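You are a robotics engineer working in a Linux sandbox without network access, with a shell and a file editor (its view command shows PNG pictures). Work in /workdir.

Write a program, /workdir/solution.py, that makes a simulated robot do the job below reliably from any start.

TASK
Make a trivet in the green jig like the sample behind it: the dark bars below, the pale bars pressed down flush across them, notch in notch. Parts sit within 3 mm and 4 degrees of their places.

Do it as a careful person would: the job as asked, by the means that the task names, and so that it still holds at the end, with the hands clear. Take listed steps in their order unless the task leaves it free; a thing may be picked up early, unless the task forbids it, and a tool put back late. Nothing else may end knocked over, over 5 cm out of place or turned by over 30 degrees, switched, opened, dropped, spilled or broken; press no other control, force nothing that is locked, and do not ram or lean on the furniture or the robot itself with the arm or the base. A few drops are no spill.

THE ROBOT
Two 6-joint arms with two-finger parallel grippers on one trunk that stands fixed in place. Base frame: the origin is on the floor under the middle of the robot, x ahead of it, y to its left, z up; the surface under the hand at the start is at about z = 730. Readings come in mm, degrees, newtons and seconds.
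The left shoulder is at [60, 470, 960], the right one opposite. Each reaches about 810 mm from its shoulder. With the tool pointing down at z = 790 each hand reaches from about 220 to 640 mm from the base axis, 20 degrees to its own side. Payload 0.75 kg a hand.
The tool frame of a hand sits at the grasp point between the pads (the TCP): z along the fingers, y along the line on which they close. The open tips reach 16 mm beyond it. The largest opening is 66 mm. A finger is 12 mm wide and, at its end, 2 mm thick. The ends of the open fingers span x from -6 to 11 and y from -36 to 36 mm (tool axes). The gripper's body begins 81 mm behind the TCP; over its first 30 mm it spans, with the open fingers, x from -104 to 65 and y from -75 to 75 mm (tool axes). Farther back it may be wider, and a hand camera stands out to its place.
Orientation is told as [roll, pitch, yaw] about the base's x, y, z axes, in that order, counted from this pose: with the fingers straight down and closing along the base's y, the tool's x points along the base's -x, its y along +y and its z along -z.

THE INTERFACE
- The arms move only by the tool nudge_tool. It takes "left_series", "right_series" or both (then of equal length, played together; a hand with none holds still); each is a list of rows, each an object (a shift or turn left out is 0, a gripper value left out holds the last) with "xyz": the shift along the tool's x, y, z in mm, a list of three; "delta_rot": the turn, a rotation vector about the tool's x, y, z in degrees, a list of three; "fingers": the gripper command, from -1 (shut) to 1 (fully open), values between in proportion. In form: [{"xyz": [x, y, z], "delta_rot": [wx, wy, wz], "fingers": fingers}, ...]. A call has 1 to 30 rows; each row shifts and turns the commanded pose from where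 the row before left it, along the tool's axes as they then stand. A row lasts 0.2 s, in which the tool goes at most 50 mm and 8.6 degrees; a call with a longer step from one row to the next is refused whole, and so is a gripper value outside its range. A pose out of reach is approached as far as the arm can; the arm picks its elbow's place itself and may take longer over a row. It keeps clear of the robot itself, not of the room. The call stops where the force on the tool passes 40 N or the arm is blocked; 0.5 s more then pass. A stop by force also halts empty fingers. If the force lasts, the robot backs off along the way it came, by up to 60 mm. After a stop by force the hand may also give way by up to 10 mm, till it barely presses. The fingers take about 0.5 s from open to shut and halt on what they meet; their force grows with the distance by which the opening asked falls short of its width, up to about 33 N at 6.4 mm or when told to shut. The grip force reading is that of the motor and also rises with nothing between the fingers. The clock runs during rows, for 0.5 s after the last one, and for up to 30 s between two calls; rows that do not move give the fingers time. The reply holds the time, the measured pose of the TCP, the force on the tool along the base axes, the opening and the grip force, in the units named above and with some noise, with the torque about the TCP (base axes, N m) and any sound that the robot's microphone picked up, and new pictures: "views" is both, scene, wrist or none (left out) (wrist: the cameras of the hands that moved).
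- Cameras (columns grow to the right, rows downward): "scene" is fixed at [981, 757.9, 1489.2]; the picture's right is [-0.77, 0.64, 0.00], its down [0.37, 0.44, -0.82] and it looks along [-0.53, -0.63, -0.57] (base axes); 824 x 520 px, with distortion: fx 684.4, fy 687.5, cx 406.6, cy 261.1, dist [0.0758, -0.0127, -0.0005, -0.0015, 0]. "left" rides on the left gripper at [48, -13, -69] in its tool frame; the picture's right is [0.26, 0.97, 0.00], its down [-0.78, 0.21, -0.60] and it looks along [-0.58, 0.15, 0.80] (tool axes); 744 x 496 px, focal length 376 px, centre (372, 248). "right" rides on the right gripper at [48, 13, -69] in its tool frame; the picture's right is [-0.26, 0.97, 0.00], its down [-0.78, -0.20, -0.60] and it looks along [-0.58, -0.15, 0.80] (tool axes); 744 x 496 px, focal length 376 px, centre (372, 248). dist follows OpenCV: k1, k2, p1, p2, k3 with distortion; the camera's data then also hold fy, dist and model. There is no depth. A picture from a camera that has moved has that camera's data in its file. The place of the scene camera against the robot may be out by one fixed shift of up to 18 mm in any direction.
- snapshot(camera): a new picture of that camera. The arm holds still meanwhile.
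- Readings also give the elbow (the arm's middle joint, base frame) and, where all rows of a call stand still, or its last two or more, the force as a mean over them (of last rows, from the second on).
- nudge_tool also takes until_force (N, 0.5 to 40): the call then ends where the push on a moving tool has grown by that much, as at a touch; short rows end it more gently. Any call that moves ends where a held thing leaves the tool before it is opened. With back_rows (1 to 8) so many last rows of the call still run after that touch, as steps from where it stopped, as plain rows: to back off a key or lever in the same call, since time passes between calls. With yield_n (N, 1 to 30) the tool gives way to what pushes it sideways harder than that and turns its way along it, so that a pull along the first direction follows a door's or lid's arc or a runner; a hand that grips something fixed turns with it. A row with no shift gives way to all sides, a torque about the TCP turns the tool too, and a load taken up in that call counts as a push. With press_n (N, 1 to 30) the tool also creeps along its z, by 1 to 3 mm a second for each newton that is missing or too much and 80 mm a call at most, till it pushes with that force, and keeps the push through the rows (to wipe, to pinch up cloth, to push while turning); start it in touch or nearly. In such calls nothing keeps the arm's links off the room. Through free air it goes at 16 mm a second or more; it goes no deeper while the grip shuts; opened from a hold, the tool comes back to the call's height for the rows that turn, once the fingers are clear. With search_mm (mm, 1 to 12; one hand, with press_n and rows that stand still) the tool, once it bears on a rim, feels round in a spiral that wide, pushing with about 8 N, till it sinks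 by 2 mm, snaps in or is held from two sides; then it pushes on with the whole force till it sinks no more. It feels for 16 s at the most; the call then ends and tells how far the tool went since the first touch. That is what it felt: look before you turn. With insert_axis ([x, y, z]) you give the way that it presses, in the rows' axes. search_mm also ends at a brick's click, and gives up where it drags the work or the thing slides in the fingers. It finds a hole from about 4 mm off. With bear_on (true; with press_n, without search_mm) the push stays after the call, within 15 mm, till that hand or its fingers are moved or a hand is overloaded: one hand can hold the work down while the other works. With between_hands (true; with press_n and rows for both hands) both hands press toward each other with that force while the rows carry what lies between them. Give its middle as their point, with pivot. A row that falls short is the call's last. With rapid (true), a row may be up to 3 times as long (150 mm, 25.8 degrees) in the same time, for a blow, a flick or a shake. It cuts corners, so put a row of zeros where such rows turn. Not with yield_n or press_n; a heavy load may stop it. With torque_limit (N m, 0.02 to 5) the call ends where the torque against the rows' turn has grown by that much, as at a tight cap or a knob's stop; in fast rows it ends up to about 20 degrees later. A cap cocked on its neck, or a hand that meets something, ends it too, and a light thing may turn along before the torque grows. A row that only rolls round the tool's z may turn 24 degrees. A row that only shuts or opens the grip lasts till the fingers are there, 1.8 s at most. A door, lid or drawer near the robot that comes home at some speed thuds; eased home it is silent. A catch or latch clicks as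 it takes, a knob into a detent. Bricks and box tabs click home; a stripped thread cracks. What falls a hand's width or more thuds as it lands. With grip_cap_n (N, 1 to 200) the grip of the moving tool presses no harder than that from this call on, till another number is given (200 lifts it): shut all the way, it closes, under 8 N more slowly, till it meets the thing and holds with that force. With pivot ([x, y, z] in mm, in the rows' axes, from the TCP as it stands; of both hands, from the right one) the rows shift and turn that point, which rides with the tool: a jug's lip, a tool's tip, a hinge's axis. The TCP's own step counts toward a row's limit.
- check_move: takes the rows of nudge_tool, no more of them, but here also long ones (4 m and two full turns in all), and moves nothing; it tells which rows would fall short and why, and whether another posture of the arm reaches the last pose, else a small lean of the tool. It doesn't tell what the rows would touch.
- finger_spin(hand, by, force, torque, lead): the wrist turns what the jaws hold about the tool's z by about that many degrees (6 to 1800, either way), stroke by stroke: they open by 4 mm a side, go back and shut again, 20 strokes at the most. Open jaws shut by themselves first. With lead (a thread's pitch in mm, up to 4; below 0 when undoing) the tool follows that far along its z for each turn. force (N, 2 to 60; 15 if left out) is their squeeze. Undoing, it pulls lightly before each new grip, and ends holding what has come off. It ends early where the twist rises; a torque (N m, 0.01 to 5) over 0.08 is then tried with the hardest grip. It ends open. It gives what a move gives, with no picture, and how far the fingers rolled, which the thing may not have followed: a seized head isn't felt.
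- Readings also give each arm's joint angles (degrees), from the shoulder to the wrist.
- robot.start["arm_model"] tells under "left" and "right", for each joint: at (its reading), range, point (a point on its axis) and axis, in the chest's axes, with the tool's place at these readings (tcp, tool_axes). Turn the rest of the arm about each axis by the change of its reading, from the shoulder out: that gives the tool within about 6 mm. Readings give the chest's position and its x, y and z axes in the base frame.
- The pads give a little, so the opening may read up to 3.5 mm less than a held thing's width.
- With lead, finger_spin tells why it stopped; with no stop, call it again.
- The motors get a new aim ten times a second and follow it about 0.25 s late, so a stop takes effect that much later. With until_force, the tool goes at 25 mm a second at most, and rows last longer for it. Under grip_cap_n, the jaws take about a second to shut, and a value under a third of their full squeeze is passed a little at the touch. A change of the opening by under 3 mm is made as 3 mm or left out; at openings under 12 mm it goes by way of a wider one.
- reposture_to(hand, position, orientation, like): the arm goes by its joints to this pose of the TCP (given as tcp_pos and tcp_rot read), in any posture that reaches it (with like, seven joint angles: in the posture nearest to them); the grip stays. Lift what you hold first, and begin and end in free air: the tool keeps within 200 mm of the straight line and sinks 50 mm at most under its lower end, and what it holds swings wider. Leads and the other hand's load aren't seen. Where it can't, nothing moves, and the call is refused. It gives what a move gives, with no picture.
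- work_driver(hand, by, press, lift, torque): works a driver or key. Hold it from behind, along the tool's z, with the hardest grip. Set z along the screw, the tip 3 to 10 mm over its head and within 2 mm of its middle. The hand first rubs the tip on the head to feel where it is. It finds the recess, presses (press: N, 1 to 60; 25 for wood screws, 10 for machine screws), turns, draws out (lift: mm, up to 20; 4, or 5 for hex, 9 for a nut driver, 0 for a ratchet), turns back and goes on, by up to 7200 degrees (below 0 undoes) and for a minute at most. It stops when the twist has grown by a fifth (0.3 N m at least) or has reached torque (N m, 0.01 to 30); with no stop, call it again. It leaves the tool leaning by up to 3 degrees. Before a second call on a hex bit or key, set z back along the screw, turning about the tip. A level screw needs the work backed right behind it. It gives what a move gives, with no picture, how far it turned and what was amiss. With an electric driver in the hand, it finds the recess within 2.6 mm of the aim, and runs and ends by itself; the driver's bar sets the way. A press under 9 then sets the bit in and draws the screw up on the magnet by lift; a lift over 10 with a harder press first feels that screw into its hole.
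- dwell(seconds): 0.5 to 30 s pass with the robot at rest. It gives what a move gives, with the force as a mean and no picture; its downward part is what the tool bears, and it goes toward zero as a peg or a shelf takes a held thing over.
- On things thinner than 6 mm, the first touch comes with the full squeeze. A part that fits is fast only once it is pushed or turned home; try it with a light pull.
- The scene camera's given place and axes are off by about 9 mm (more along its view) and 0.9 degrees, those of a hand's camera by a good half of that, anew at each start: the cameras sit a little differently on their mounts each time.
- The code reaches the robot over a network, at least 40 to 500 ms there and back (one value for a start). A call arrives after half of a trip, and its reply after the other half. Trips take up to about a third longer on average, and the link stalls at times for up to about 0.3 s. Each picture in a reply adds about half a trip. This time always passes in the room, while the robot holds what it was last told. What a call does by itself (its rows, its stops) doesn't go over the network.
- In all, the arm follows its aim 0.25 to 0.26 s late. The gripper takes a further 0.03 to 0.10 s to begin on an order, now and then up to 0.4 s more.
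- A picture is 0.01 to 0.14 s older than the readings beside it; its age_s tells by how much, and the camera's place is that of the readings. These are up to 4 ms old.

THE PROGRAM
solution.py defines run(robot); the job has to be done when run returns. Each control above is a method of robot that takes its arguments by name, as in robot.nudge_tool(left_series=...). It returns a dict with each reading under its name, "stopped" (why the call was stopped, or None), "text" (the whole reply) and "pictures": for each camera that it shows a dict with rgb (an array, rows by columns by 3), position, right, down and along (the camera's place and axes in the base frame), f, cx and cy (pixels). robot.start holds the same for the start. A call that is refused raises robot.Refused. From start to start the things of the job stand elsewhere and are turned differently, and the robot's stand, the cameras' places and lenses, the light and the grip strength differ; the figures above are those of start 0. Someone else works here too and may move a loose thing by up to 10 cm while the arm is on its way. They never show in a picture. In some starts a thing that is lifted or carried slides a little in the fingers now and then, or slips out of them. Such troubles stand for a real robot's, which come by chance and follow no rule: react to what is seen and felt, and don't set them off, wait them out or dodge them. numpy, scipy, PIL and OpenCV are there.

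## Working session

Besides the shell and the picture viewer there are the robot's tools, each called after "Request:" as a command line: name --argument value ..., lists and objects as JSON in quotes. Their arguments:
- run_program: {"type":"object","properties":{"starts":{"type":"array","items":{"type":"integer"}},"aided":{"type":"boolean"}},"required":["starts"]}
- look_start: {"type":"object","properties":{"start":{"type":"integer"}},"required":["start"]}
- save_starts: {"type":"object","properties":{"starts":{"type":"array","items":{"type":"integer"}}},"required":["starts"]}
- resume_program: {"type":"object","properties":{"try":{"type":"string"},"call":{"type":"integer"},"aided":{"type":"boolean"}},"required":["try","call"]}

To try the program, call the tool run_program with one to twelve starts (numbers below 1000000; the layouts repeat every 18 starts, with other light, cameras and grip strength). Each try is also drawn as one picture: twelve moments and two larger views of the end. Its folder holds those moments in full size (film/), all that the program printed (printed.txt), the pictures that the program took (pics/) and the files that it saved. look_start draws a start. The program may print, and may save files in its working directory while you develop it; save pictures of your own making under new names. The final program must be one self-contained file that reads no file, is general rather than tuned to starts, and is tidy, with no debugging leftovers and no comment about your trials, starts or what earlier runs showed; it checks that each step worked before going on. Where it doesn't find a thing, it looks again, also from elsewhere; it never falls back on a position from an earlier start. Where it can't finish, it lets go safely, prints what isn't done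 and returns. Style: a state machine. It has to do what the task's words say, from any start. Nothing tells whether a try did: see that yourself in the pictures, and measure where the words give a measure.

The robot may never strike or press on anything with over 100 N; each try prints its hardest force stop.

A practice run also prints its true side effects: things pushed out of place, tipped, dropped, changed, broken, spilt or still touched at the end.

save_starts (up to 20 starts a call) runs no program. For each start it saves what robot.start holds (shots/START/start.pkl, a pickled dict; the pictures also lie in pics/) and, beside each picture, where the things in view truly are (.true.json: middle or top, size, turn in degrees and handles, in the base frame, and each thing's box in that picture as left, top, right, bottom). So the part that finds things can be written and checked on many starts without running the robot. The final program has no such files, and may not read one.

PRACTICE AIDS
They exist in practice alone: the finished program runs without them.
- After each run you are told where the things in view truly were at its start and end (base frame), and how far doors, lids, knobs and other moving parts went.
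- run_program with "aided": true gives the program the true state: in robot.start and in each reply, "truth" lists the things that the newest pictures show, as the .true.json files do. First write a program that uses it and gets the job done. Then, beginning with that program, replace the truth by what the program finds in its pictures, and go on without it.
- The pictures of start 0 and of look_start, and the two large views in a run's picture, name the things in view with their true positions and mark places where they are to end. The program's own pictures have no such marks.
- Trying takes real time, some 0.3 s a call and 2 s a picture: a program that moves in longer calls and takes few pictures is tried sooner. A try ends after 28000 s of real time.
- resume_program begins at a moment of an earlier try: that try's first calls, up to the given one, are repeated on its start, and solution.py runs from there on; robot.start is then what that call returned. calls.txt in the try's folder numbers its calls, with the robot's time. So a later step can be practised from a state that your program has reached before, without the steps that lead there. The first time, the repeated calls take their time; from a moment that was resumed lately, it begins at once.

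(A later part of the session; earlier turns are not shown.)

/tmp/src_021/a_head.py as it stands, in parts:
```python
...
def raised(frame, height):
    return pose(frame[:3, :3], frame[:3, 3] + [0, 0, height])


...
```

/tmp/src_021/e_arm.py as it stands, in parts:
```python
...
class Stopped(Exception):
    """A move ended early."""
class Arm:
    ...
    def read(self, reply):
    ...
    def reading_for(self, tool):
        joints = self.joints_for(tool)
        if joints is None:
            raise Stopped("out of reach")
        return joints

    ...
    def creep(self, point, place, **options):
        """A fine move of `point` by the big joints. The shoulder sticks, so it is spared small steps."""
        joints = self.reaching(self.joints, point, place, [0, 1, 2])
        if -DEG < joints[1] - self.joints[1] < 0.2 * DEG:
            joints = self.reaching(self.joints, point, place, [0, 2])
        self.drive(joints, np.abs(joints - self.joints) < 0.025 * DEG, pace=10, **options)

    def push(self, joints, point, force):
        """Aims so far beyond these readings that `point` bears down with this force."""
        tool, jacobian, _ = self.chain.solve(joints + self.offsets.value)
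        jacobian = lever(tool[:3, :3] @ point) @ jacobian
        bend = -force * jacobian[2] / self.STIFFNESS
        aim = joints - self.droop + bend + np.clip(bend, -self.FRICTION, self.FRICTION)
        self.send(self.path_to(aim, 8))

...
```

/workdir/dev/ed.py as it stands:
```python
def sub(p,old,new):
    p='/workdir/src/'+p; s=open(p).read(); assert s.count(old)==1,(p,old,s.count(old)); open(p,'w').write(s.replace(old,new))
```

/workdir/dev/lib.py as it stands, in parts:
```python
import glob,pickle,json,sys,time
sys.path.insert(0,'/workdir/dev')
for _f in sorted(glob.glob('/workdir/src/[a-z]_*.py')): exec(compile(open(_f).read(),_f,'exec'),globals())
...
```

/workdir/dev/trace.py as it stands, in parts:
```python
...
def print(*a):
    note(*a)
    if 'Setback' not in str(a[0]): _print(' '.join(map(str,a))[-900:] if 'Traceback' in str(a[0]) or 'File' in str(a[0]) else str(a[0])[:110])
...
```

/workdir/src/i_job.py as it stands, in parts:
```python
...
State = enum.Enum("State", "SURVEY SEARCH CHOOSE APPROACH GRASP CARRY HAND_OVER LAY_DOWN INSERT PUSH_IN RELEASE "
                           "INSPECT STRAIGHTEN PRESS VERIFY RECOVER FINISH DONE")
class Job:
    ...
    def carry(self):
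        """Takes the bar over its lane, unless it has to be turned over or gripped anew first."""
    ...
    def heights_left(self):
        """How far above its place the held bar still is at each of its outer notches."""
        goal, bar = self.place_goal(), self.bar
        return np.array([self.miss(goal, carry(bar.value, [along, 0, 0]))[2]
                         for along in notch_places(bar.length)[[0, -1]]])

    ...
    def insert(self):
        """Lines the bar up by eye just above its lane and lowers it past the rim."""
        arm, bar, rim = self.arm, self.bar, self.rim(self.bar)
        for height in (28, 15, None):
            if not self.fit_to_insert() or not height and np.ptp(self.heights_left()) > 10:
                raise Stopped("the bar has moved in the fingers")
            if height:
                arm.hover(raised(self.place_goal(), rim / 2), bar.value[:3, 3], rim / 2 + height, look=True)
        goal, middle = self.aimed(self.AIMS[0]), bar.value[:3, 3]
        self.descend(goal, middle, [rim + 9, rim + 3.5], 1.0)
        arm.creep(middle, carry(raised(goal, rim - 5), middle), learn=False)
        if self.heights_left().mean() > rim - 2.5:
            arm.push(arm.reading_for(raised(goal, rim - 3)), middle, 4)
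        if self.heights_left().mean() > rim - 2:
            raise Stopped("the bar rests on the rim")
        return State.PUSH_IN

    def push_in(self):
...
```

```bash
cd /workdir; for d in runs/014_* runs/017_* runs/020_* runs/021_* runs/022_*; do python3 - "$d" <<'EOF'
import sys,re
L=open(sys.argv[1]+'/trace.txt').read().split('\n'); cur=''
for i,l in enumerate(L):
    if l.startswith('#'): p=l.split(); cur=p[2][0]+p[3][0]+p[4]+' '+l[l.index('tilt'):]
    if re.match(r'\s+push #\d+ along.* 4$',l):
        f=lambda l:(lambda m:'%s %+.1f %s/%s @%s/%s'%(m[1],float(m[2]),m[3],m[4],m[5],m[6]) if m else l.strip()[:26])(re.match(r'\s+(\w)\w+ #\d+ along (\S+) across (\S+)/(\S+) h (\S+)/(\S+)',l))
        print(sys.argv[1][-3:],cur.replace('roll','r').replace('lean','l'),'|',f(L[i-2]),'|',f(L[i-1]),'|',f(l),'|',f(L[i+1]))
EOF
done | cut -c1-190
```

```text
107 ld124 tilt -0 off -20 r 0 l 0 | c -1.0 0.6/0.6 @5.7/5.8 | c -1.0 0.4/0.4 @5.7/5.8 | p -1.4 0.5/0.3 @5.2/5.2 | p -1.6 0.3/0.2 @5.2/5.9
112 rp190 tilt -0 off -20 r 0 l 0 | c -0.7 0.0/1.2 @19.4/20.7 | c -0.5 -0.4/0.7 @15.7/16.8 | p -1.2 0.4/0.9 @16.9/16.3 | stopped in insert the bar 
113 rp124 tilt -0 off -20 r 0 l 0 | c +0.4 0.4/-0.4 @22.8/22.7 | c +0.7 0.2/-0.6 @16.1/16.5 | p -3.3 0.9/0.2 @12.6/14.7 | c -1.0 0.8/-0.3 @12.3/14.4
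114 ld124 tilt -0 off -20 r 0 l 0 | c -0.3 1.2/1.2 @8.2/8.5 | c -0.1 -0.8/-0.8 @6.2/5.9 | p -1.5 -0.0/-0.1 @3.1/3.6 | p -1.3 -0.0/-0.1 @0.3/0.5
114 ld190 tilt -14 off -17 r 0 l 0 | c -0.1 0.0/-1.0 @9.8/8.5 | c +1.5 -1.6/-1.5 @9.7/7.6 | p -2.1 0.3/-0.2 @4.0/6.1 | p -1.8 0.9/-0.0 @2.3/4.1
114 rp190 tilt -0 off -20 r 0 l 0 | c -0.1 0.1/-0.2 @17.0/19.8 | c +0.1 0.0/-0.9 @14.6/17.0 | p -4.6 -0.1/-0.8 @15.3/13.2 | c -3.5 -1.5/-1.0 @15.4/12.2
116 ld218 tilt -0 off -20 r 0 l 0 | c -0.7 0.6/0.1 @10.8/10.5 | c +1.0 -1.9/-2.4 @6.5/5.9 | p -0.5 0.8/0.2 @1.3/1.8 | p -1.2 0.5/0.7 @2.3/3.1
121 ld218 tilt -0 off -20 r 0 l 0 | c -0.5 -0.8/0.8 @10.8/11.1 | c -0.1 -0.9/0.6 @5.8/6.5 | p -0.4 -0.2/0.8 @5.0/5.5 | p -0.5 -0.3/1.0 @5.3/5.4
123 ld124 tilt -0 off -20 r 0 l 0 | c -0.3 2.5/1.9 @7.1/7.0 | c -0.8 0.2/-0.3 @6.8/6.6 | p -1.8 1.2/0.7 @4.1/4.6 | p -1.3 1.5/1.0 @2.7/3.0
124 rd190 tilt -0 off 18 r 0 l 0 | c +0.2 -1.9/-0.4 @8.9/8.4 | c -0.7 -0.5/0.4 @5.9/5.7 | p -0.9 -1.1/-0.4 @4.5/4.7 | p -0.8 -1.1/-0.6 @3.3/3.8
125 ld190 tilt 32 off 50 r 0 l 0 | c +0.3 1.9/0.3 @8.9/10.7 | c +0.1 1.1/-0.4 @6.0/7.7 | p -1.1 0.4/1.9 @5.7/0.2 | p -1.0 0.2/3.0 @5.5/-0.1
125 rd124 tilt 14 off -23 r 0 l 0 | c -1.7 -0.4/-0.9 @5.5/6.1 | c +2.1 0.4/0.2 @6.2/6.0 | p -0.3 -0.5/-0.9 @0.7/1.3 | p -0.2 -0.7/-1.5 @3.8/5.0
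125 lp124 tilt -24 off -51 r 0 l 16 | c -0.3 -0.4/-0.1 @15.8/16.9 | c +0.5 -1.7/-2.0 @15.2/16.1 | p +1.0 1.6/2.9 @11.9/9.1 | c +1.2 0.6/3.1 @13.4/8.9
128 ld124 tilt 24 off 50 r 0 l 0 | c +0.2 0.8/0.7 @10.8/11.3 | c -0.4 1.2/0.6 @5.7/6.0 | p -1.6 0.9/1.5 @5.0/2.7 | p -1.7 0.7/1.5 @5.1/1.6
132 ld218 tilt 32 off 12 r 0 l 0 | c +0.6 0.4/0.4 @7.8/7.1 | c -0.1 -1.2/-0.5 @6.6/6.0 | p -2.7 -0.2/1.2 @4.6/0.9 | p -2.5 -0.4/1.4 @4.5/0.5
133 rp218 tilt -0 off -20 r 0 l 0 | c -0.1 0.2/-0.5 @21.4/19.4 | c +1.2 -1.1/-1.5 @19.2/16.1 | p -3.8 0.7/0.8 @12.7/15.0 | c -2.4 0.8/0.6 @11.6/13.3
146 ld190 tilt 24 off 14 r 0 l 0 | c -1.0 -0.1/1.6 @9.5/9.7 | c +0.5 -1.4/0.2 @5.8/6.0 | p -1.8 -1.3/0.8 @5.0/1.9 | p -1.5 -1.3/1.0 @4.8/1.5
146 ld124 tilt -24 off -52 r 0 l 0 | c -0.1 0.6/0.4 @7.1/6.5 | c -0.3 0.7/0.4 @6.0/5.5 | p -0.5 1.3/0.5 @3.1/5.3 | p -0.5 1.6/0.4 @2.7/5.3
204 ld124 tilt -0 off -20 r 0 l 0 | c -0.2 1.3/1.1 @13.1/12.5 | c -0.8 -0.9/-1.1 @6.2/5.5 | p -1.0 0.3/-0.3 @4.1/4.6 | p -1.0 -0.3/-0.7 @0.3/0.6
205 ld190 tilt -14 off -17 r 0 l 0 | c -0.3 1.0/0.8 @9.3/10.0 | c -0.4 0.1/-0.1 @5.4/6.3 | p -1.2 0.1/0.0 @1.4/3.4 | p -1.4 0.3/-0.2 @1.4/3.6
206 ld190 tilt -14 off -17 r 0 l 0 | c -0.1 0.0/2.1 @11.7/10.7 | c -0.1 -1.8/0.1 @6.8/5.4 | p -1.0 -0.3/0.6 @1.3/-0.0 | p +0.1 -1.1/-0.4 @3.1/1.9
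206 rp218 tilt -0 off 18 r 0 l 0 | c -0.2 -0.1/0.1 @18.8/22.5 | c +1.9 -1.7/-1.2 @14.6/18.7 | p -0.8 -1.4/-0.9 @14.6/14.6 | c +1.1 -2.1/-1.8 @16.4/16.4
206 rp124 tilt 24 off 15 r 8 l 0 | c -0.8 -0.0/0.0 @22.1/21.5 | c -0.8 0.3/0.7 @16.5/16.2 | p -4.8 0.4/-0.6 @9.7/12.4 | c -4.5 0.7/-0.5 @9.4/12.6
208 ld190 tilt -0 off -20 r 0 l 0 | c -0.5 1.1/0.4 @9.2/10.9 | c +0.0 0.6/-0.0 @5.3/6.5 | p -0.0 1.1/2.4 @5.6/5.1 | p -0.1 1.2/2.1 @5.5/4.7
208 ld124 tilt 24 off 51 r 21 l 0 | c +0.6 0.5/1.3 @13.1/11.7 | c -1.3 0.3/1.1 @6.3/5.1 | p -1.4 3.1/1.4 @2.0/5.3 | p -1.4 3.0/1.5 @1.5/5.3
208 rp124 tilt -0 off -20 r 0 l 0 | c +0.4 0.4/0.4 @21.1/22.7 | c +1.6 -0.3/-0.1 @16.7/17.9 | p -1.3 -0.3/0.1 @17.0/16.5 | stopped in insert the bar 
211 ld218 tilt -0 off -20 r 0 l 0 | c -0.3 -0.1/1.0 @9.3/9.8 | c -0.3 -0.7/0.6 @5.7/6.5 | p -0.5 -0.6/0.7 @5.4/6.1 | p -0.4 -0.3/0.3 @4.8/5.6
211 rp124 tilt -0 off 18 r 0 l 0 | c -0.1 0.2/-0.0 @20.5/21.8 | c -0.7 0.5/0.3 @15.7/16.0 | p -0.7 0.5/0.3 @15.5/15.8 | c -1.0 0.7/0.5 @12.1/11.9
212 ld124 tilt -0 off -20 r 0 l 0 | c -1.1 0.9/0.4 @12.8/12.2 | c -0.8 0.8/0.3 @5.9/5.9 | p -0.8 -0.3/-0.4 @3.7/4.4 | p -0.6 -0.1/-0.4 @-0.6/0.4
212 rp190 tilt -0 off -20 r 0 l 0 | c +0.0 0.2/0.6 @20.5/22.0 | c +1.4 -0.8/-0.5 @15.9/17.3 | p -0.7 0.4/1.0 @15.9/15.7 | c +0.2 -0.4/0.2 @15.5/15.1
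213 rp124 tilt 24 off 15 r 0 l 0 | c -0.7 0.9/1.4 @18.4/18.4 | c -0.3 -0.1/0.6 @15.8/15.9 | p -6.3 1.0/-0.0 @9.4/13.1 | c -2.0 0.7/-1.3 @11.3/14.7
227 ld124 tilt -14 off -17 r 0 l 0 | c -0.2 0.5/0.1 @13.2/12.3 | c -1.0 0.6/0.2 @6.4/6.1 | p -1.2 0.0/-0.6 @4.6/5.3 | p -0.8 0.2/-0.8 @3.5/4.4
227 rp190 tilt 24 off 53 r 0 l 0 | c +0.1 0.7/0.1 @19.8/18.3 | c +0.5 -0.5/-0.6 @17.4/15.6 | p -9.0 1.8/0.4 @4.3/11.7 | p -8.3 1.0/-1.6 @3.1/10.1
229 ld124 tilt -0 off -20 r 0 l 0 | c -0.4 0.1/1.0 @12.2/10.4 | c -1.3 -0.5/0.7 @6.8/5.7 | p -1.4 0.9/0.5 @5.9/5.8 | p -0.7 0.3/-0.5 @5.0/4.3
229 rp124 tilt 24 off 15 r 0 l 0 | c -0.3 0.3/0.1 @16.0/17.1 | c -0.2 0.4/0.2 @15.7/16.9 | p -7.3 0.3/1.0 @13.1/9.7 | c -3.7 -0.9/1.1 @14.2/10.6
233 ld124 tilt -0 off -20 r 0 l 0 | c -0.6 0.1/-0.1 @9.1/8.3 | c +0.0 1.0/0.5 @6.2/5.5 | p -1.4 1.1/0.6 @5.7/5.8 | p -1.2 0.8/0.3 @5.1/5.5
233 ld190 tilt -14 off -17 r 0 l 0 | c -1.2 -0.3/0.4 @11.0/10.9 | c -1.1 0.4/0.5 @6.1/5.4 | p -1.0 0.4/1.0 @4.1/2.6 | p -0.8 0.4/1.2 @3.7/2.5
233 rd124 tilt 14 off -23 r 0 l 0 | c -0.1 0.3/0.5 @13.0/11.9 | c -0.2 -0.5/-0.3 @6.1/5.6 | p -1.7 -0.7/-0.3 @3.7/5.0 | p -1.3 -0.5/-0.4 @1.3/2.1
233 rp190 tilt 32 off 52 r 0 l 0 | c -1.2 0.9/-0.5 @20.1/20.7 | c -0.8 1.2/-0.4 @16.1/16.5 | p -1.8 1.4/2.0 @12.9/7.4 | c -1.5 0.9/3.2 @13.6/6.1
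300 ld190 tilt 32 off 12 r 0 l 0 | c -0.3 -0.3/-0.5 @11.5/12.9 | c +0.3 -0.0/-1.4 @6.2/7.4 | p -0.4 0.8/2.0 @3.7/0.6 | p -0.2 0.3/2.4 @3.8/-0.0
300 rp190 tilt -0 off 18 r 0 l 0 | c +0.1 1.2/0.2 @20.2/22.2 | c +1.0 0.7/0.1 @17.4/18.9 | p +1.0 0.8/0.2 @17.4/18.9 | stopped in insert the bar 
300 rp190 tilt -0 off 18 r 0 l 0 | c -0.9 0.3/0.6 @18.1/20.2 | c +1.0 0.1/0.7 @17.1/19.7 | p +1.2 0.5/1.0 @17.3/19.6 | stopped in insert the bar 
300 rp190 tilt -0 off 18 r 0 l 0 | c -0.1 -0.7/0.4 @20.7/23.2 | c +0.7 -0.9/0.1 @18.2/20.4 | p +0.6 0.2/0.6 @17.4/19.3 | stopped in insert the bar 
300 rp190 tilt -0 off 18 r 0 l 0 | c +0.0 -0.0/1.1 @21.0/21.9 | c +0.9 -1.4/0.4 @19.0/20.4 | p +1.1 -0.5/-0.1 @18.4/20.7 | stopped in insert the bar 
301 ld190 tilt -0 off -20 r 0 l 0 | c -0.9 -0.4/1.0 @11.4/9.7 | c -0.8 -0.4/0.6 @7.9/6.2 | p -1.6 -0.2/0.3 @6.1/5.8 | p -1.7 -0.2/0.0 @3.8/5.0
301 rp190 tilt -14 off -17 r 0 l 0 | c -1.0 0.1/0.9 @16.4/17.3 | c -0.5 -0.8/-0.1 @15.9/17.3 | p -3.1 -1.1/1.0 @14.7/13.4 | c -2.8 -0.7/1.0 @14.6/12.5
302 ld124 tilt -0 off -20 r 0 l 0 | c -0.8 0.4/0.3 @9.2/9.7 | c -0.4 0.2/0.0 @5.6/6.0 | p -1.4 0.2/-0.0 @5.1/5.7 | p -1.0 0.1/0.0 @0.9/1.6
302 rd124 tilt -24 off -52 r 0 l 0 | c -0.5 -0.4/-0.1 @11.0/12.2 | c -0.0 -1.8/-1.2 @5.3/6.2 | p +0.0 -1.5/-2.9 @4.8/4.1 | p +0.2 -1.2/-3.2 @4.6/3.5
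302 rp218 tilt -0 off -20 r 0 l 0 | c -0.3 -0.2/0.7 @20.6/22.2 | c -0.3 -0.4/0.6 @14.9/16.4 | p -1.2 3.5/4.5 @13.8/12.1 | c -1.1 3.3/4.4 @14.2/12.2
304 rp190 tilt 14 off 54 r 0 l 0 | c +0.2 0.5/-0.5 @16.8/17.4 | c +0.4 -0.4/-1.6 @16.6/17.6 | p -6.9 0.3/1.3 @13.9/8.1 | c -3.9 -1.1/0.9 @11.8/5.9
305 ld218 tilt 24 off 14 r 0 l 0 | c +0.3 -0.3/2.3 @10.9/11.5 | c +0.1 -0.3/-0.3 @6.0/6.4 | p -0.7 0.5/1.7 @5.4/1.6 | p -0.4 0.7/2.1 @5.0/0.9
305 rp190 tilt -14 off -17 r 0 l 0 | c +0.5 0.6/-0.6 @22.0/20.5 | c -0.2 -1.8/-2.0 @18.1/16.1 | p -7.1 0.6/0.6 @6.7/10.6 | c -7.5 0.6/0.4 @6.0/10.8
305 rp218 tilt 14 off 54 r 0 l 0 | c -0.4 0.9/0.6 @21.0/22.6 | c -1.0 -0.2/-1.0 @15.0/16.3 | p -8.1 -0.2/-0.4 @12.0/5.9 | c -7.1 0.3/1.1 @13.3/5.9
305 lp218 tilt 24 off 15 r 0 l 0 | c +1.0 0.3/0.4 @18.4/16.2 | c -0.3 -0.4/-0.6 @17.6/15.0 | p +0.9 0.8/-0.8 @14.9/17.0 | c +0.5 1.1/-2.0 @13.2/18.0
307 rd124 tilt -0 off -20 r 0 l 0 | c -0.0 -0.1/0.6 @10.9/12.4 | c -1.5 -0.6/-0.3 @5.9/6.2 | p -1.7 -0.5/-1.1 @5.9/6.0 | p -1.0 -0.1/-0.6 @4.6/5.0
310 rd190 tilt -0 off -20 r 8 l 0 | c -1.2 -1.3/-0.3 @10.2/10.5 | c -0.9 -0.5/0.4 @6.1/5.4 | p -2.1 0.5/0.4 @6.1/4.4 | p -1.8 0.6/0.2 @4.3/3.7
311 rp124 tilt -0 off -20 r 0 l 0 | c -1.1 0.7/0.9 @20.8/19.9 | c -0.5 1.1/0.8 @15.9/15.1 | p -0.7 2.4/1.9 @14.5/14.6 | c -0.7 2.8/2.2 @14.4/14.6
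```

```bash
cd /workdir; rm -rf /tmp/src_022; cp -r src /tmp/src_022; cat > /tmp/e2.py <<'EOF'
import sys; sys.path.insert(0,'/workdir/dev')
from ed import sub
sub('i_job.py', '''        arm.creep(middle, carry(raised(goal, rim - 5), middle), learn=False)
        if self.heights_left().mean() > rim - 2.5:
            arm.push(arm.reading_for(raised(goal, rim - 3)), middle, 4)
        if self.heights_left().mean() > rim - 2:
            raise Stopped("the bar rests on the rim")
        return State.PUSH_IN
''', '''        for depth in (5, 9):
            arm.creep(middle, carry(raised(goal, rim - depth), middle), learn=False)
            if self.heights_left().mean() < rim - 2.2:
                return State.PUSH_IN
        raise Stopped("the bar rests on the rim")
''')
EOF
python3 /tmp/e2.py; dev/mk; cat dev/mix.py; cat dev/drop.py; cat dev/roll.py; cat dev/mis.py
```

```text
# ---- dev: one kind of sabotage a start
KINDS=["# ---- dev: pale bars deliberately pushed in askew, to practise the righting\n_insert=Job.insert; SPOILT=set(); RNG2=[None]\ndef _insert_badly(self):\n    if RNG2[0] is None: RNG2[0]=np.random.default_rng(int(LOG[0][2]['left_tcp_pos'][1]*10)+int(LOG[0][2]['right_tcp_pos'][0]*1000)+50000)\n    rng=RNG2[0]; arm,bar=self.arm,self.bar\n    if bar not in SPOILT and bar.material==PALE:\n        SPOILT.add(bar)\n        if rng.random()<0.6 and self.fit_to_insert():\n            S=seat(self.world,bar.material,self.plan.lane); mid=bar.value[:3,3]; old=self.plan; flip=flat_pose(0,0,0,np.pi*(old.place[0,0]<0))\n            size=rng.choice([18,22,26])\n            for sg in rng.permutation([-1,1]):\n                self.plan=old._replace(place=pose(place=(0,0,4.5))@rolled(sg*size*DEG)@pose(place=(0,0,-4.5))@flip)\n                if strain(arm,self.place_goal(),boxes(self.world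))<3: break\n            else:\n                self.plan=old; return _insert(self)\n            note('TEST ROLL',sg*size)\n            arm.hover(self.place_goal(),mid,45,look=True); self.watch_load()\n            arm.hover(self.place_goal(),mid,33,look=True); self.watch_load(); goal=self.place_goal()\n            self.descend(goal,mid,[27,22,14],1.0)\n            arm.creep(mid,carry(raised(goal,7),mid),learn=False)\n            arm.push(arm.reading_for(raised(goal,3)),mid,8)\n            return State.RELEASE\n    return _insert(self)\nJob.insert=_insert_badly\n", "# ---- dev: deliberately bad placements, to practise the checks\n_insert=Job.insert; SPOILT=set(); RNG2=[None]\ndef _insert_badly(self):\n    if RNG2[0] is None: RNG2[0]=np.random.default_rng(int(LOG[0][2]['left_tcp_pos'][1]*10)+int(LOG[0][2]['right_tcp_pos'][0]*1000)+50000)\n    rng=RNG2[0]; arm,bar=self.arm,self.bar\n    if bar not in SPOILT:\n        SPOILT.add(bar)\n        if rng.random()<0.35 and self.fit_to_insert():\n            S=seat(self.world,bar.material,self.plan.lane); mid=bar.value[:3,3]; rim=self.rim(bar); sg=rng.choice([-1,1])\n            kind=rng.integers(2)\n            d=([4.5,0,0,0,0,0] if kind else [0,2,0,0,0,1.3*DEG]) if bar.material==DARK else ([0,3,0,0,0,0] if kind else [0,1.8,0,0,0,1.5*DEG])\n            d=np.array(d)*sg; T=S@pose(turn(d[3:]),d[:3])@inverse(S); goal=T@self.place_goal()\n            note('TEST MISPLACE',d)\n            arm.hover(goal,mid,rim+15,look=True); self.watch_load(); goal=T@self.place_goal()\n            self.descend(goal,mid,[rim+9,rim+3.5],1.0)\n            arm.creep(mid,carry(raised(goal,rim-4),mid),learn=False)\n            if bar.material==PALE: arm.creep(mid,carry(raised(goal,7),mid),learn=False)\n            return State.RELEASE\n    return _insert(self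)\nJob.insert=_insert_badly\n", "# ---- dev: deliberate drops, to practise the recovery\n_carry=Job.carry; DROPPED=set(); RNG=[None]\ndef _carry_drop(self):\n    if RNG[0] is None: RNG[0]=np.random.default_rng(int(LOG[0][2]['left_tcp_pos'][0]*10)+int(LOG[0][2]['right_tcp_pos'][0]*1000))\n    rng=RNG[0]; arm=self.arm\n    if self.bar not in DROPPED and self.plan.lane is not None:\n        DROPPED.add(self.bar)\n        if rng.random()<0.3 and self.fit_to_insert():\n            share=rng.choice([0,rng.random(),rng.random(),1]); roll=rng.choice([0,0,0,20,-20,45,-45])\n            q=arm.joints+share*(arm.reading_for(raised(self.place_goal(),LIFT))-arm.joints); T=arm.tool_at(q)\n            bp=T@self.bar.value; T2=raised(bp@rolled(roll*DEG)@inverse(self.bar.value),20*(abs(roll)>30))\n            if arm.chain.slack(arm.joints_for(T2))<2*DEG: T2=T; roll=0\n            note('TEST DROP share %.2f roll %d'%(share,roll))\n            arm.move(T2); arm.grip(60); arm.grip(0)\n            raise Stopped('test drop')\n    return _carry(self)\nJob.carry=_carry_drop\n"]
_run=run
def run(robot):
    k=int(robot.start["left_tcp_pos"][0]/2+robot.start["right_tcp_pos"][1]/2)%3
    _print("sabotage",("roll","mis","drop")[k]); exec(KINDS[k],globals()); _run(robot)
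# ---- dev: deliberate drops, to practise the recovery
_carry=Job.carry; DROPPED=set(); RNG=[None]
def _carry_drop(self):
    if RNG[0] is None: RNG[0]=np.random.default_rng(int(LOG[0][2]['left_tcp_pos'][0]*10)+int(LOG[0][2]['right_tcp_pos'][0]*1000))
    rng=RNG[0]; arm=self.arm
    if self.bar not in DROPPED and self.plan.lane is not None:
        DROPPED.add(self.bar)
        if rng.random()<0.45 and self.fit_to_insert():
            share=rng.choice([0,rng.random(),rng.random(),1]); roll=rng.choice([0,0,0,20,-20,45,-45])
            q=arm.joints+share*(arm.reading_for(raised(self.place_goal(),LIFT))-arm.joints); T=arm.tool_at(q)
            bp=T@self.bar.value; T2=raised(bp@rolled(roll*DEG)@inverse(self.bar.value),20*(abs(roll)>30))
            if arm.chain.slack(arm.joints_for(T2))<2*DEG: T2=T; roll=0
            note('TEST DROP share %.2f roll %d'%(share,roll))
            arm.move(T2); arm.grip(60); arm.grip(0)
            raise Stopped('test drop')
    return _carry(self)
Job.carry=_carry_drop
# ---- dev: pale bars deliberately pushed in askew, to practise the righting
_insert=Job.insert; SPOILT=set(); RNG2=[None]
def _insert_badly(self):
    if RNG2[0] is None: RNG2[0]=np.random.default_rng(int(LOG[0][2]['left_tcp_pos'][1]*10)+int(LOG[0][2]['right_tcp_pos'][0]*1000)+50000)
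    rng=RNG2[0]; arm,bar=self.arm,self.bar
    if bar not in SPOILT and bar.material==PALE:
        SPOILT.add(bar)
        if rng.random()<0.8 and self.fit_to_insert():
            S=seat(self.world,bar.material,self.plan.lane); mid=bar.value[:3,3]; old=self.plan; flip=flat_pose(0,0,0,np.pi*(old.place[0,0]<0))
            size=rng.choice([18,22,26])
            for sg in rng.permutation([-1,1]):
                self.plan=old._replace(place=pose(place=(0,0,4.5))@rolled(sg*size*DEG)@pose(place=(0,0,-4.5))@flip)
                if strain(arm,self.place_goal(),boxes(self.world))<3: break
            else:
                self.plan=old; return _insert(self)
            note('TEST ROLL',sg*size)
            arm.hover(self.place_goal(),mid,45,look=True); self.watch_load()
            arm.hover(self.place_goal(),mid,33,look=True); self.watch_load(); goal=self.place_goal()
            self.descend(goal,mid,[27,22,14],1.0)
            arm.creep(mid,carry(raised(goal,7),mid),learn=False)
            arm.push(arm.reading_for(raised(goal,3)),mid,8)
            return State.RELEASE
    return _insert(self)
Job.insert=_insert_badly
# ---- dev: deliberately bad placements, to practise the checks
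_insert=Job.insert; SPOILT=set(); RNG2=[None]
def _insert_badly(self):
    if RNG2[0] is None: RNG2[0]=np.random.default_rng(int(LOG[0][2]['left_tcp_pos'][1]*10)+int(LOG[0][2]['right_tcp_pos'][0]*1000)+50000)
    rng=RNG2[0]; arm,bar=self.arm,self.bar
    if bar not in SPOILT:
        SPOILT.add(bar)
        if rng.random()<0.35 and self.fit_to_insert():
            S=seat(self.world,bar.material,self.plan.lane); mid=bar.value[:3,3]; rim=self.rim(bar); sg=rng.choice([-1,1])
            kind=rng.integers(2)
            d=([4.5,0,0,0,0,0] if kind else [0,2,0,0,0,1.3*DEG]) if bar.material==DARK else ([0,3,0,0,0,0] if kind else [0,1.8,0,0,0,1.5*DEG])
            d=np.array(d)*sg; T=S@pose(turn(d[3:]),d[:3])@inverse(S); goal=T@self.place_goal()
            note('TEST MISPLACE',d)
            arm.hover(goal,mid,rim+15,look=True); self.watch_load(); goal=T@self.place_goal()
            self.descend(goal,mid,[rim+9,rim+3.5],1.0)
            arm.creep(mid,carry(raised(goal,rim-4),mid),learn=False)
            if bar.material==PALE: arm.creep(mid,carry(raised(goal,7),mid),learn=False)
            return State.RELEASE
    return _insert(self)
Job.insert=_insert_badly
```

Request:
run_program --starts '[312,313,314,315,316,317,318,319,320,321,322,323]'

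```text
start 312: the program ran to its end; ended at 810 s after 423 calls; force stops 0; side effects: none; picture: runs/023_start312/film.png
truly, at the start (base frame, mm): long trivet bar middle [558.0, 157.0, 739.0], turned 4.0 degrees; medium trivet bar middle [505.0, 112.0, 739.0], turned -4.0 degrees; medium trivet bar middle [577.0, 215.0, 739.0], turned 13.0 degrees; short trivet bar middle [324.0, 110.0, 739.0], turned -94.0 degrees; short trivet bar middle [420.0, 222.0, 739.0], turned -91.0 degrees; long trivet bar middle [497.0, -244.0, 739.0], turned 2.0 degrees; medium trivet bar middle [558.0, -205.0, 739.0], turned 2.0 degrees; medium trivet bar middle [539.0, -323.0, 739.0], turned 16.0 degrees; short trivet bar middle [275.0, -188.0, 739.0], turned -88.0 degrees; short trivet bar middle [310.0, -179.0, 739.0], turned -92.0 degrees; tea light middle [560.0, 447.0, 738.0], turned -90.0 degrees; sample sign middle [740.0, 155.0, 750.0], turned -90.0 degrees
truly, at the end (base frame, mm): long trivet bar middle [470.0, -40.0, 751.0], turned 0.0 degrees; medium trivet bar middle [469.0, -2.0, 751.0], turned 0.0 degrees; medium trivet bar middle [470.0, -78.0, 751.0], turned 180.0 degrees; short trivet bar middle [469.0, 36.0, 751.0], turned 0.0 degrees; short trivet bar middle [470.0, -116.0, 751.0], turned 180.0 degrees; long trivet bar middle [470.0, -40.0, 751.0], turned 90.0 degrees; medium trivet bar middle [507.0, -40.0, 751.0], turned 90.0 degrees; medium trivet bar middle [432.0, -40.0, 751.0], turned 90.0 degrees; short trivet bar middle [393.0, -40.0, 751.0], turned -90.0 degrees; short trivet bar middle [545.0, -41.0, 751.0], turned 90.0 degrees; tea light middle [560.0, 447.0, 738.0], turned -90.0 degrees; burner cup middle [560.0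, 525.0, 739.0], turned -90.0 degrees
setbacks 2 calls 424 clock 809.8 real 1614 cpu 74

start 313: the program ran to its end; ended at 707 s after 374 calls; force stops 0; side effects: none; picture: runs/023_start313/film.png
truly, at the start (base frame, mm): long trivet bar middle [517.0, 165.0, 739.0], turned 1.0 degrees; medium trivet bar middle [538.0, 125.0, 739.0], turned -1.0 degrees; medium trivet bar middle [489.0, 226.0, 739.0], turned -13.0 degrees; short trivet bar middle [299.0, 211.0, 739.0], turned -74.0 degrees; short trivet bar middle [368.0, 169.0, 739.0], turned -94.0 degrees; long trivet bar middle [522.0, -243.0, 739.0], turned -3.0 degrees; medium trivet bar middle [511.0, -189.0, 739.0], turned -4.0 degrees; medium trivet bar middle [506.0, -320.0, 739.0], turned -10.0 degrees; short trivet bar middle [301.0, -260.0, 739.0], turned -86.0 degrees; short trivet bar middle [360.0, -232.0, 739.0], turned -72.0 degrees; tea light middle [560.0, 447.0, 738.0], turned -90.0 degrees
truly, at the end (base frame, mm): long trivet bar middle [469.0, -41.0, 751.0], turned 0.0 degrees; medium trivet bar middle [469.0, -79.0, 751.0], turned 180.0 degrees; medium trivet bar middle [470.0, -3.0, 751.0], turned 0.0 degrees; short trivet bar middle [470.0, 35.0, 751.0], turned 0.0 degrees; short trivet bar middle [469.0, -117.0, 751.0], turned 180.0 degrees; long trivet bar middle [470.0, -40.0, 751.0], turned 90.0 degrees; medium trivet bar middle [507.0, -41.0, 751.0], turned 90.0 degrees; medium trivet bar middle [432.0, -40.0, 751.0], turned 90.0 degrees; short trivet bar middle [394.0, -40.0, 751.0], turned -90.0 degrees; short trivet bar middle [545.0, -41.0, 751.0], turned 90.0 degrees; tea light middle [560.0, 447.0, 738.0], turned -90.0 degrees;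 fondue fork middle [574.0, 610.0, 818.0], turned -90.0 degrees; burner cup middle [560.0, 525.0, 739.0], turned -90.0 degrees; fondue fork middle [618.0, 610.0, 818.0], turned -90.0 degrees; fondue fork middle [662.0, 610.0, 818.0], turned -90.0 degrees; fork holder middle [640.0, 610.0, 773.0], turned 0.0 degrees
setbacks 0 calls 375 clock 706.4 real 1376 cpu 52

start 314: the program ran to its end; ended at 845 s after 380 calls; force stops 0; side effects: none; picture: runs/023_start314/film.png
truly, at the start (base frame, mm): long trivet bar middle [462.0, 212.0, 739.0], turned -7.0 degrees; medium trivet bar middle [527.0, 154.0, 739.0], turned -1.0 degrees; medium trivet bar middle [461.0, 277.0, 739.0], turned 5.0 degrees; short trivet bar middle [239.0, 176.0, 739.0], turned -86.0 degrees; short trivet bar middle [305.0, 235.0, 739.0], turned -87.0 degrees; long trivet bar middle [495.0, -188.0, 739.0], turned -4.0 degrees; medium trivet bar middle [546.0, -138.0, 739.0], turned -1.0 degrees; medium trivet bar middle [448.0, -263.0, 739.0], turned -6.0 degrees; short trivet bar middle [272.0, -249.0, 739.0], turned -97.0 degrees; short trivet bar middle [249.0, -99.0, 739.0], turned -98.0 degrees; tea light middle [510.0, 497.0, 738.0], turned -90.0 degrees; sample trivet middle [690.0, 10.0, 739.0], turned -90.0 degrees
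truly, at the end (base frame, mm): long trivet bar middle [420.0, 9.0, 751.0], turned 0.0 degrees; medium trivet bar middle [419.0, -29.0, 751.0], turned 0.0 degrees; medium trivet bar middle [420.0, 47.0, 751.0], turned 0.0 degrees; short trivet bar middle [420.0, -66.0, 751.0], turned 180.0 degrees; short trivet bar middle [420.0, 86.0, 751.0], turned 0.0 degrees; long trivet bar middle [420.0, 10.0, 751.0], turned -90.0 degrees; medium trivet bar middle [382.0, 10.0, 751.0], turned 90.0 degrees; medium trivet bar middle [458.0, 10.0, 751.0], turned 90.0 degrees; short trivet bar middle [344.0, 10.0, 751.0], turned -90.0 degrees; short trivet bar middle [495.0, 9.0, 751.0], turned -90.0 degrees; tea light middle [510.0, 497.0, 738.0], turned -90.0 degrees; fondue fork middle [524.0, 660.0, 818.0], turned -90.0 degrees; burner cup middle [510.0, 575.0, 739.0], turned -90.0 degrees; fondue fork middle [568.0, 660.0, 818.0], turned -90.0 degrees; fondue fork middle [612.0, 660.0, 818.0], turned -90.0 degrees; fondue pot middle [670.0, 535.0, 765.0], turned 0.0 degrees
setbacks 1 calls 381 clock 844.7 real 1664 cpu 73

start 315: the program ran to its end; ended at 730 s after 374 calls; force stops 0; side effects: none; picture: runs/023_start315/film.png
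truly, at the start (base frame, mm): long trivet bar middle [496.0, 116.0, 739.0], turned 3.0 degrees; medium trivet bar middle [486.0, 76.0, 739.0], turned 0.0 degrees; medium trivet bar middle [524.0, 201.0, 739.0], turned 20.0 degrees; short trivet bar middle [295.0, 124.0, 739.0], turned 108.0 degrees; short trivet bar middle [353.0, 110.0, 739.0], turned -86.0 degrees; long trivet bar middle [491.0, -293.0, 739.0], turned 7.0 degrees; medium trivet bar middle [565.0, -232.0, 739.0], turned 4.0 degrees; medium trivet bar middle [503.0, -371.0, 739.0], turned -4.0 degrees; short trivet bar middle [301.0, -245.0, 739.0], turned -90.0 degrees; short trivet bar middle [351.0, -304.0, 739.0], turned -96.0 degrees; tea light middle [560.0, 397.0, 738.0], turned -90.0 degrees; sample sign middle [740.0, 105.0, 750.0], turned -90.0 degrees
truly, at the end (base frame, mm): long trivet bar middle [469.0, -91.0, 751.0], turned 180.0 degrees; medium trivet bar middle [469.0, -129.0, 751.0], turned 180.0 degrees; medium trivet bar middle [469.0, -53.0, 751.0], turned 0.0 degrees; short trivet bar middle [470.0, -167.0, 751.0], turned 180.0 degrees; short trivet bar middle [470.0, -15.0, 751.0], turned 180.0 degrees; long trivet bar middle [470.0, -90.0, 751.0], turned 90.0 degrees; medium trivet bar middle [508.0, -90.0, 751.0], turned 90.0 degrees; medium trivet bar middle [432.0, -90.0, 751.0], turned 90.0 degrees; short trivet bar middle [394.0, -90.0, 751.0], turned -90.0 degrees; short trivet bar middle [545.0, -91.0, 751.0], turned -90.0 degrees; tea light middle [560.0, 397.0, 738.0], turned -90.0 degrees
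setbacks 0 calls 375 clock 730.1 real 1441 cpu 58

start 316: the program ran to its end; ended at 755 s after 347 calls; force stops 0; side effects: none; picture: runs/023_start316/film.png
truly, at the start (base frame, mm): long trivet bar middle [505.0, 225.0, 739.0], turned 0.0 degrees; medium trivet bar middle [493.0, 182.0, 739.0], turned -1.0 degrees; medium trivet bar middle [469.0, 262.0, 739.0], turned 1.0 degrees; short trivet bar middle [226.0, 242.0, 739.0], turned -93.0 degrees; short trivet bar middle [293.0, 225.0, 739.0], turned -69.0 degrees; long trivet bar middle [496.0, -181.0, 739.0], turned 0.0 degrees; medium trivet bar middle [467.0, -134.0, 739.0], turned 6.0 degrees; medium trivet bar middle [471.0, -284.0, 739.0], turned -6.0 degrees; short trivet bar middle [242.0, -156.0, 739.0], turned -82.0 degrees; short trivet bar middle [319.0, -183.0, 739.0], turned -118.0 degrees
truly, at the end (base frame, mm): long trivet bar middle [420.0, 9.0, 751.0], turned 0.0 degrees; medium trivet bar middle [419.0, -29.0, 751.0], turned 0.0 degrees; medium trivet bar middle [420.0, 47.0, 751.0], turned 0.0 degrees; short trivet bar middle [419.0, -67.0, 751.0], turned 0.0 degrees; short trivet bar middle [420.0, 85.0, 751.0], turned 0.0 degrees; long trivet bar middle [420.0, 9.0, 751.0], turned 90.0 degrees; medium trivet bar middle [457.0, 9.0, 751.0], turned 90.0 degrees; medium trivet bar middle [382.0, 9.0, 751.0], turned 90.0 degrees; short trivet bar middle [495.0, 9.0, 751.0], turned -90.0 degrees; short trivet bar middle [344.0, 10.0, 751.0], turned -90.0 degrees; tea light middle [510.0, 497.0, 738.0], turned -90.0 degrees; fondue fork middle [524.0, 660.0, 818.0], turned -90.0 degrees; burner cup middle [510.0, 575.0, 739.0], turned -90.0 degrees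; fork holder middle [590.0, 660.0, 773.0], turned 0.0 degrees; fondue pot middle [670.0, 535.0, 765.0], turned 0.0 degrees
setbacks 1 calls 348 clock 754.4 real 1447 cpu 66

start 317: the program ran to its end; ended at 1046 s after 464 calls; force stops 0; side effects: none; picture: runs/023_start317/film.png
truly, at the start (base frame, mm): long trivet bar middle [617.0, 163.0, 739.0], turned -7.0 degrees; medium trivet bar middle [579.0, 94.0, 739.0], turned 0.0 degrees; medium trivet bar middle [556.0, 255.0, 739.0], turned 15.0 degrees; short trivet bar middle [357.0, 189.0, 739.0], turned 71.0 degrees; short trivet bar middle [422.0, 168.0, 739.0], turned -88.0 degrees; long trivet bar middle [608.0, -255.0, 739.0], turned -3.0 degrees; medium trivet bar middle [576.0, -199.0, 739.0], turned 0.0 degrees; medium trivet bar middle [526.0, -340.0, 739.0], turned 0.0 degrees; short trivet bar middle [356.0, -245.0, 739.0], turned -93.0 degrees; short trivet bar middle [399.0, -296.0, 739.0], turned -93.0 degrees; tea light middle [610.0, 447.0, 738.0], turned -90.0 degrees
truly, at the end (base frame, mm): long trivet bar middle [519.0, -41.0, 751.0], turned 0.0 degrees; medium trivet bar middle [519.0, -79.0, 751.0], turned 0.0 degrees; medium trivet bar middle [520.0, -3.0, 751.0], turned 180.0 degrees; short trivet bar middle [519.0, -117.0, 751.0], turned 0.0 degrees; short trivet bar middle [520.0, 36.0, 751.0], turned 0.0 degrees; long trivet bar middle [520.0, -40.0, 751.0], turned 90.0 degrees; medium trivet bar middle [557.0, -40.0, 751.0], turned 90.0 degrees; medium trivet bar middle [482.0, -40.0, 751.0], turned -90.0 degrees; short trivet bar middle [444.0, -40.0, 751.0], turned -90.0 degrees; short trivet bar middle [595.0, -41.0, 751.0], turned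 90.0 degrees; tea light middle [610.0, 447.0, 738.0], turned -90.0 degrees; burner cup middle [610.0, 525.0, 739.0], turned -90.0 degrees
setbacks 0 calls 465 clock 1045.7 real 1883 cpu 82

start 318: the program ran to its end; ended at 789 s after 405 calls; force stops 0; side effects: none; picture: runs/023_start318/film.png
truly, at the start (base frame, mm): long trivet bar middle [612.0, 155.0, 739.0], turned 0.0 degrees; medium trivet bar middle [588.0, 115.0, 739.0], turned 5.0 degrees; medium trivet bar middle [582.0, 190.0, 739.0], turned -4.0 degrees; short trivet bar middle [345.0, 197.0, 739.0], turned -105.0 degrees; short trivet bar middle [448.0, 220.0, 739.0], turned -99.0 degrees; long trivet bar middle [624.0, -250.0, 739.0], turned 6.0 degrees; medium trivet bar middle [582.0, -187.0, 739.0], turned 4.0 degrees; medium trivet bar middle [601.0, -326.0, 739.0], turned -8.0 degrees; short trivet bar middle [351.0, -178.0, 739.0], turned -99.0 degrees; short trivet bar middle [436.0, -286.0, 739.0], turned -71.0 degrees
truly, at the end (base frame, mm): long trivet bar middle [520.0, -40.0, 751.0], turned 180.0 degrees; medium trivet bar middle [520.0, -2.0, 751.0], turned 0.0 degrees; medium trivet bar middle [520.0, -78.0, 751.0], turned 180.0 degrees; short trivet bar middle [520.0, 36.0, 751.0], turned -180.0 degrees; short trivet bar middle [520.0, -116.0, 751.0], turned 180.0 degrees; long trivet bar middle [520.0, -40.0, 751.0], turned 90.0 degrees; medium trivet bar middle [558.0, -40.0, 751.0], turned 90.0 degrees; medium trivet bar middle [482.0, -40.0, 751.0], turned -90.0 degrees; short trivet bar middle [444.0, -40.0, 751.0], turned -90.0 degrees; short trivet bar middle [595.0, -41.0, 751.0], turned 90.0 degrees
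setbacks 0 calls 406 clock 789.1 real 1605 cpu 68

start 319: the program ran to its end; ended at 646 s after 366 calls; force stops 0; side effects: none; picture: runs/023_start319/film.png
truly, at the start (base frame, mm): long trivet bar middle [527.0, 218.0, 739.0], turned 3.0 degrees; medium trivet bar middle [504.0, 177.0, 739.0], turned -3.0 degrees; medium trivet bar middle [433.0, 291.0, 739.0], turned 10.0 degrees; short trivet bar middle [256.0, 223.0, 739.0], turned -95.0 degrees; short trivet bar middle [304.0, 227.0, 739.0], turned -85.0 degrees; long trivet bar middle [494.0, -205.0, 739.0], turned 2.0 degrees; medium trivet bar middle [471.0, -125.0, 739.0], turned 0.0 degrees; medium trivet bar middle [505.0, -262.0, 739.0], turned -10.0 degrees; short trivet bar middle [260.0, -247.0, 739.0], turned -72.0 degrees; short trivet bar middle [358.0, -248.0, 739.0], turned -95.0 degrees; tea light middle [510.0, 497.0, 738.0], turned -90.0 degrees; burner cup middle [510.0, 575.0, 739.0], turned -90.0 degrees; fondue fork middle [524.0, 660.0, 818.0], turned -90.0 degrees; sample sign middle [690.0, 205.0, 750.0], turned -90.0 degrees; fondue pot middle [670.0, 535.0, 765.0], turned 0.0 degrees; fondue fork middle [568.0, 660.0, 818.0], turned -90.0 degrees
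truly, at the end (base frame, mm): long trivet bar middle [420.0, 9.0, 751.0], turned 0.0 degrees; medium trivet bar middle [420.0, 47.0, 751.0], turned 0.0 degrees; medium trivet bar middle [420.0, -29.0, 751.0], turned 0.0 degrees; short trivet bar middle [420.0, -66.0, 751.0], turned 0.0 degrees; short trivet bar middle [420.0, 85.0, 751.0], turned 0.0 degrees; long trivet bar middle [420.0, 9.0, 751.0], turned 90.0 degrees; medium trivet bar middle [458.0, 9.0, 751.0], turned 90.0 degrees; medium trivet bar middle [382.0, 9.0, 751.0], turned 90.0 degrees; short trivet bar middle [495.0, 9.0, 751.0], turned -90.0 degrees; short trivet bar middle [344.0, 9.0, 751.0], turned -90.0 degrees; tea light middle [510.0, 497.0, 738.0], turned -90.0 degrees; fondue fork middle [524.0, 660.0, 818.0], turned -90.0 degrees; burner cup middle [510.0, 575.0, 739.0], turned -90.0 degrees; fondue fork middle [568.0, 660.0, 818.0], turned -90.0 degrees; fondue pot middle [670.0, 535.0, 765.0], turned 0.0 degrees; fork holder middle [590.0, 660.0, 773.0], turned 0.0 degrees
setbacks 0 calls 367 clock 645.8 real 1268 cpu 55

start 320: the program ran to its end; ended at 735 s after 393 calls; force stops 0; side effects: none; picture: runs/023_start320/film.png
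truly, at the start (base frame, mm): long trivet bar middle [512.0, 173.0, 739.0], turned 4.0 degrees; medium trivet bar middle [540.0, 117.0, 739.0], turned 0.0 degrees; medium trivet bar middle [489.0, 211.0, 739.0], turned 0.0 degrees; short trivet bar middle [308.0, 198.0, 739.0], turned -105.0 degrees; short trivet bar middle [366.0, 188.0, 739.0], turned -89.0 degrees; long trivet bar middle [544.0, -241.0, 739.0], turned 1.0 degrees; medium trivet bar middle [528.0, -201.0, 739.0], turned -3.0 degrees; medium trivet bar middle [509.0, -330.0, 739.0], turned 6.0 degrees; short trivet bar middle [319.0, -208.0, 739.0], turned -85.0 degrees; short trivet bar middle [368.0, -266.0, 739.0], turned -104.0 degrees
truly, at the end (base frame, mm): long trivet bar middle [469.0, -41.0, 751.0], turned 0.0 degrees; medium trivet bar middle [469.0, -3.0, 751.0], turned 0.0 degrees; medium trivet bar middle [469.0, -79.0, 751.0], turned 180.0 degrees; short trivet bar middle [470.0, -116.0, 751.0], turned -180.0 degrees; short trivet bar middle [470.0, 36.0, 751.0], turned 0.0 degrees; long trivet bar middle [470.0, -40.0, 751.0], turned 90.0 degrees; medium trivet bar middle [508.0, -40.0, 751.0], turned 90.0 degrees; medium trivet bar middle [432.0, -40.0, 751.0], turned 90.0 degrees; short trivet bar middle [394.0, -40.0, 751.0], turned -90.0 degrees; short trivet bar middle [545.0, -41.0, 751.0], turned 90.0 degrees; fondue fork middle [574.0, 610.0, 818.0], turned -90.0 degrees; tea light middle [560.0, 447.0, 738.0], turned -90.0 degrees; burner cup middle [560.0, 525.0, 739.0], turned -90.0 degrees; fork holder middle [640.0, 610.0, 773.0], turned 0.0 degrees
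setbacks 1 calls 394 clock 734.9 real 1522 cpu 67

start 321: the program ran to its end; ended at 787 s after 381 calls; force stops 0; side effects: none; picture: runs/023_start321/film.png
truly, at the start (base frame, mm): long trivet bar middle [506.0, 161.0, 739.0], turned 2.0 degrees; medium trivet bar middle [483.0, 104.0, 739.0], turned 0.0 degrees; medium trivet bar middle [554.0, 250.0, 739.0], turned 23.0 degrees; short trivet bar middle [320.0, 164.0, 739.0], turned -81.0 degrees; short trivet bar middle [360.0, 170.0, 739.0], turned -90.0 degrees; long trivet bar middle [535.0, -256.0, 739.0], turned 0.0 degrees; medium trivet bar middle [486.0, -201.0, 739.0], turned 14.0 degrees; medium trivet bar middle [547.0, -332.0, 739.0], turned -7.0 degrees; short trivet bar middle [310.0, -153.0, 739.0], turned -75.0 degrees; short trivet bar middle [358.0, -293.0, 739.0], turned -96.0 degrees; tea light middle [560.0, 447.0, 738.0], turned -90.0 degrees
truly, at the end (base frame, mm): long trivet bar middle [469.0, -41.0, 751.0], turned 0.0 degrees; medium trivet bar middle [469.0, -3.0, 751.0], turned 0.0 degrees; medium trivet bar middle [469.0, -79.0, 751.0], turned 180.0 degrees; short trivet bar middle [470.0, 35.0, 751.0], turned 0.0 degrees; short trivet bar middle [470.0, -117.0, 751.0], turned 180.0 degrees; long trivet bar middle [470.0, -40.0, 751.0], turned 90.0 degrees; medium trivet bar middle [432.0, -41.0, 751.0], turned 90.0 degrees; medium trivet bar middle [508.0, -41.0, 751.0], turned 90.0 degrees; short trivet bar middle [394.0, -41.0, 751.0], turned -90.0 degrees; short trivet bar middle [546.0, -41.0, 751.0], turned 90.0 degrees; tea light middle [560.0, 447.0, 738.0], turned -90.0 degrees
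setbacks 0 calls 382 clock 786.6 real 1588 cpu 76

start 322: the program ran to its end; ended at 768 s after 373 calls; force stops 0; side effects: none; picture: runs/023_start322/film.png
truly, at the start (base frame, mm): long trivet bar middle [545.0, 163.0, 739.0], turned -3.0 degrees; medium trivet bar middle [568.0, 113.0, 739.0], turned 1.0 degrees; medium trivet bar middle [589.0, 237.0, 739.0], turned -24.0 degrees; short trivet bar middle [340.0, 194.0, 739.0], turned -99.0 degrees; short trivet bar middle [390.0, 161.0, 739.0], turned -96.0 degrees; long trivet bar middle [563.0, -240.0, 739.0], turned -2.0 degrees; medium trivet bar middle [556.0, -181.0, 739.0], turned -1.0 degrees; medium trivet bar middle [555.0, -319.0, 739.0], turned -13.0 degrees; short trivet bar middle [375.0, -232.0, 739.0], turned -95.0 degrees; short trivet bar middle [425.0, -280.0, 739.0], turned -96.0 degrees; tea light middle [610.0, 447.0, 738.0], turned -90.0 degrees
truly, at the end (base frame, mm): long trivet bar middle [519.0, -41.0, 751.0], turned 0.0 degrees; medium trivet bar middle [519.0, -3.0, 751.0], turned 0.0 degrees; medium trivet bar middle [519.0, -79.0, 751.0], turned 0.0 degrees; short trivet bar middle [519.0, -117.0, 751.0], turned 180.0 degrees; short trivet bar middle [520.0, 35.0, 751.0], turned 0.0 degrees; long trivet bar middle [519.0, -41.0, 751.0], turned 90.0 degrees; medium trivet bar middle [557.0, -41.0, 751.0], turned 90.0 degrees; medium trivet bar middle [482.0, -40.0, 751.0], turned 90.0 degrees; short trivet bar middle [444.0, -41.0, 751.0], turned -90.0 degrees; short trivet bar middle [595.0, -41.0, 751.0], turned -90.0 degrees; tea light middle [610.0, 447.0, 738.0], turned -90.0 degrees
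setbacks 0 calls 374 clock 767.9 real 1507 cpu 63

start 323: the program ran to its end; ended at 953 s after 497 calls; force stops 0; side effects: none; picture: runs/023_start323/film.png
truly, at the start (base frame, mm): long trivet bar middle [596.0, 210.0, 739.0], turned 5.0 degrees; medium trivet bar middle [578.0, 171.0, 739.0], turned 0.0 degrees; medium trivet bar middle [602.0, 298.0, 739.0], turned 19.0 degrees; short trivet bar middle [351.0, 178.0, 739.0], turned -96.0 degrees; short trivet bar middle [404.0, 229.0, 739.0], turned -96.0 degrees; long trivet bar middle [578.0, -195.0, 739.0], turned 5.0 degrees; medium trivet bar middle [550.0, -134.0, 739.0], turned 0.0 degrees; medium trivet bar middle [564.0, -244.0, 739.0], turned -7.0 degrees; short trivet bar middle [323.0, -181.0, 739.0], turned -90.0 degrees; short trivet bar middle [385.0, -204.0, 739.0], turned -115.0 degrees
truly, at the end (base frame, mm): long trivet bar middle [520.0, 10.0, 751.0], turned 0.0 degrees; medium trivet bar middle [520.0, 48.0, 751.0], turned 0.0 degrees; medium trivet bar middle [520.0, -28.0, 751.0], turned 0.0 degrees; short trivet bar middle [520.0, 86.0, 751.0], turned 0.0 degrees; short trivet bar middle [520.0, -66.0, 751.0], turned 0.0 degrees; long trivet bar middle [520.0, 10.0, 751.0], turned 90.0 degrees; medium trivet bar middle [558.0, 10.0, 751.0], turned 90.0 degrees; medium trivet bar middle [482.0, 10.0, 751.0], turned 90.0 degrees; short trivet bar middle [444.0, 10.0, 751.0], turned 90.0 degrees; short trivet bar middle [595.0, 10.0, 751.0], turned -90.0 degrees; tea light middle [610.0, 497.0, 738.0], turned -90.0 degrees; burner cup middle [610.0, 575.0, 739.0], turned -90.0 degrees; fondue fork middle [624.0, 660.0, 818.0], turned -90.0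 degrees
setbacks 5 calls 498 clock 952.6 real 1850 cpu 78
```

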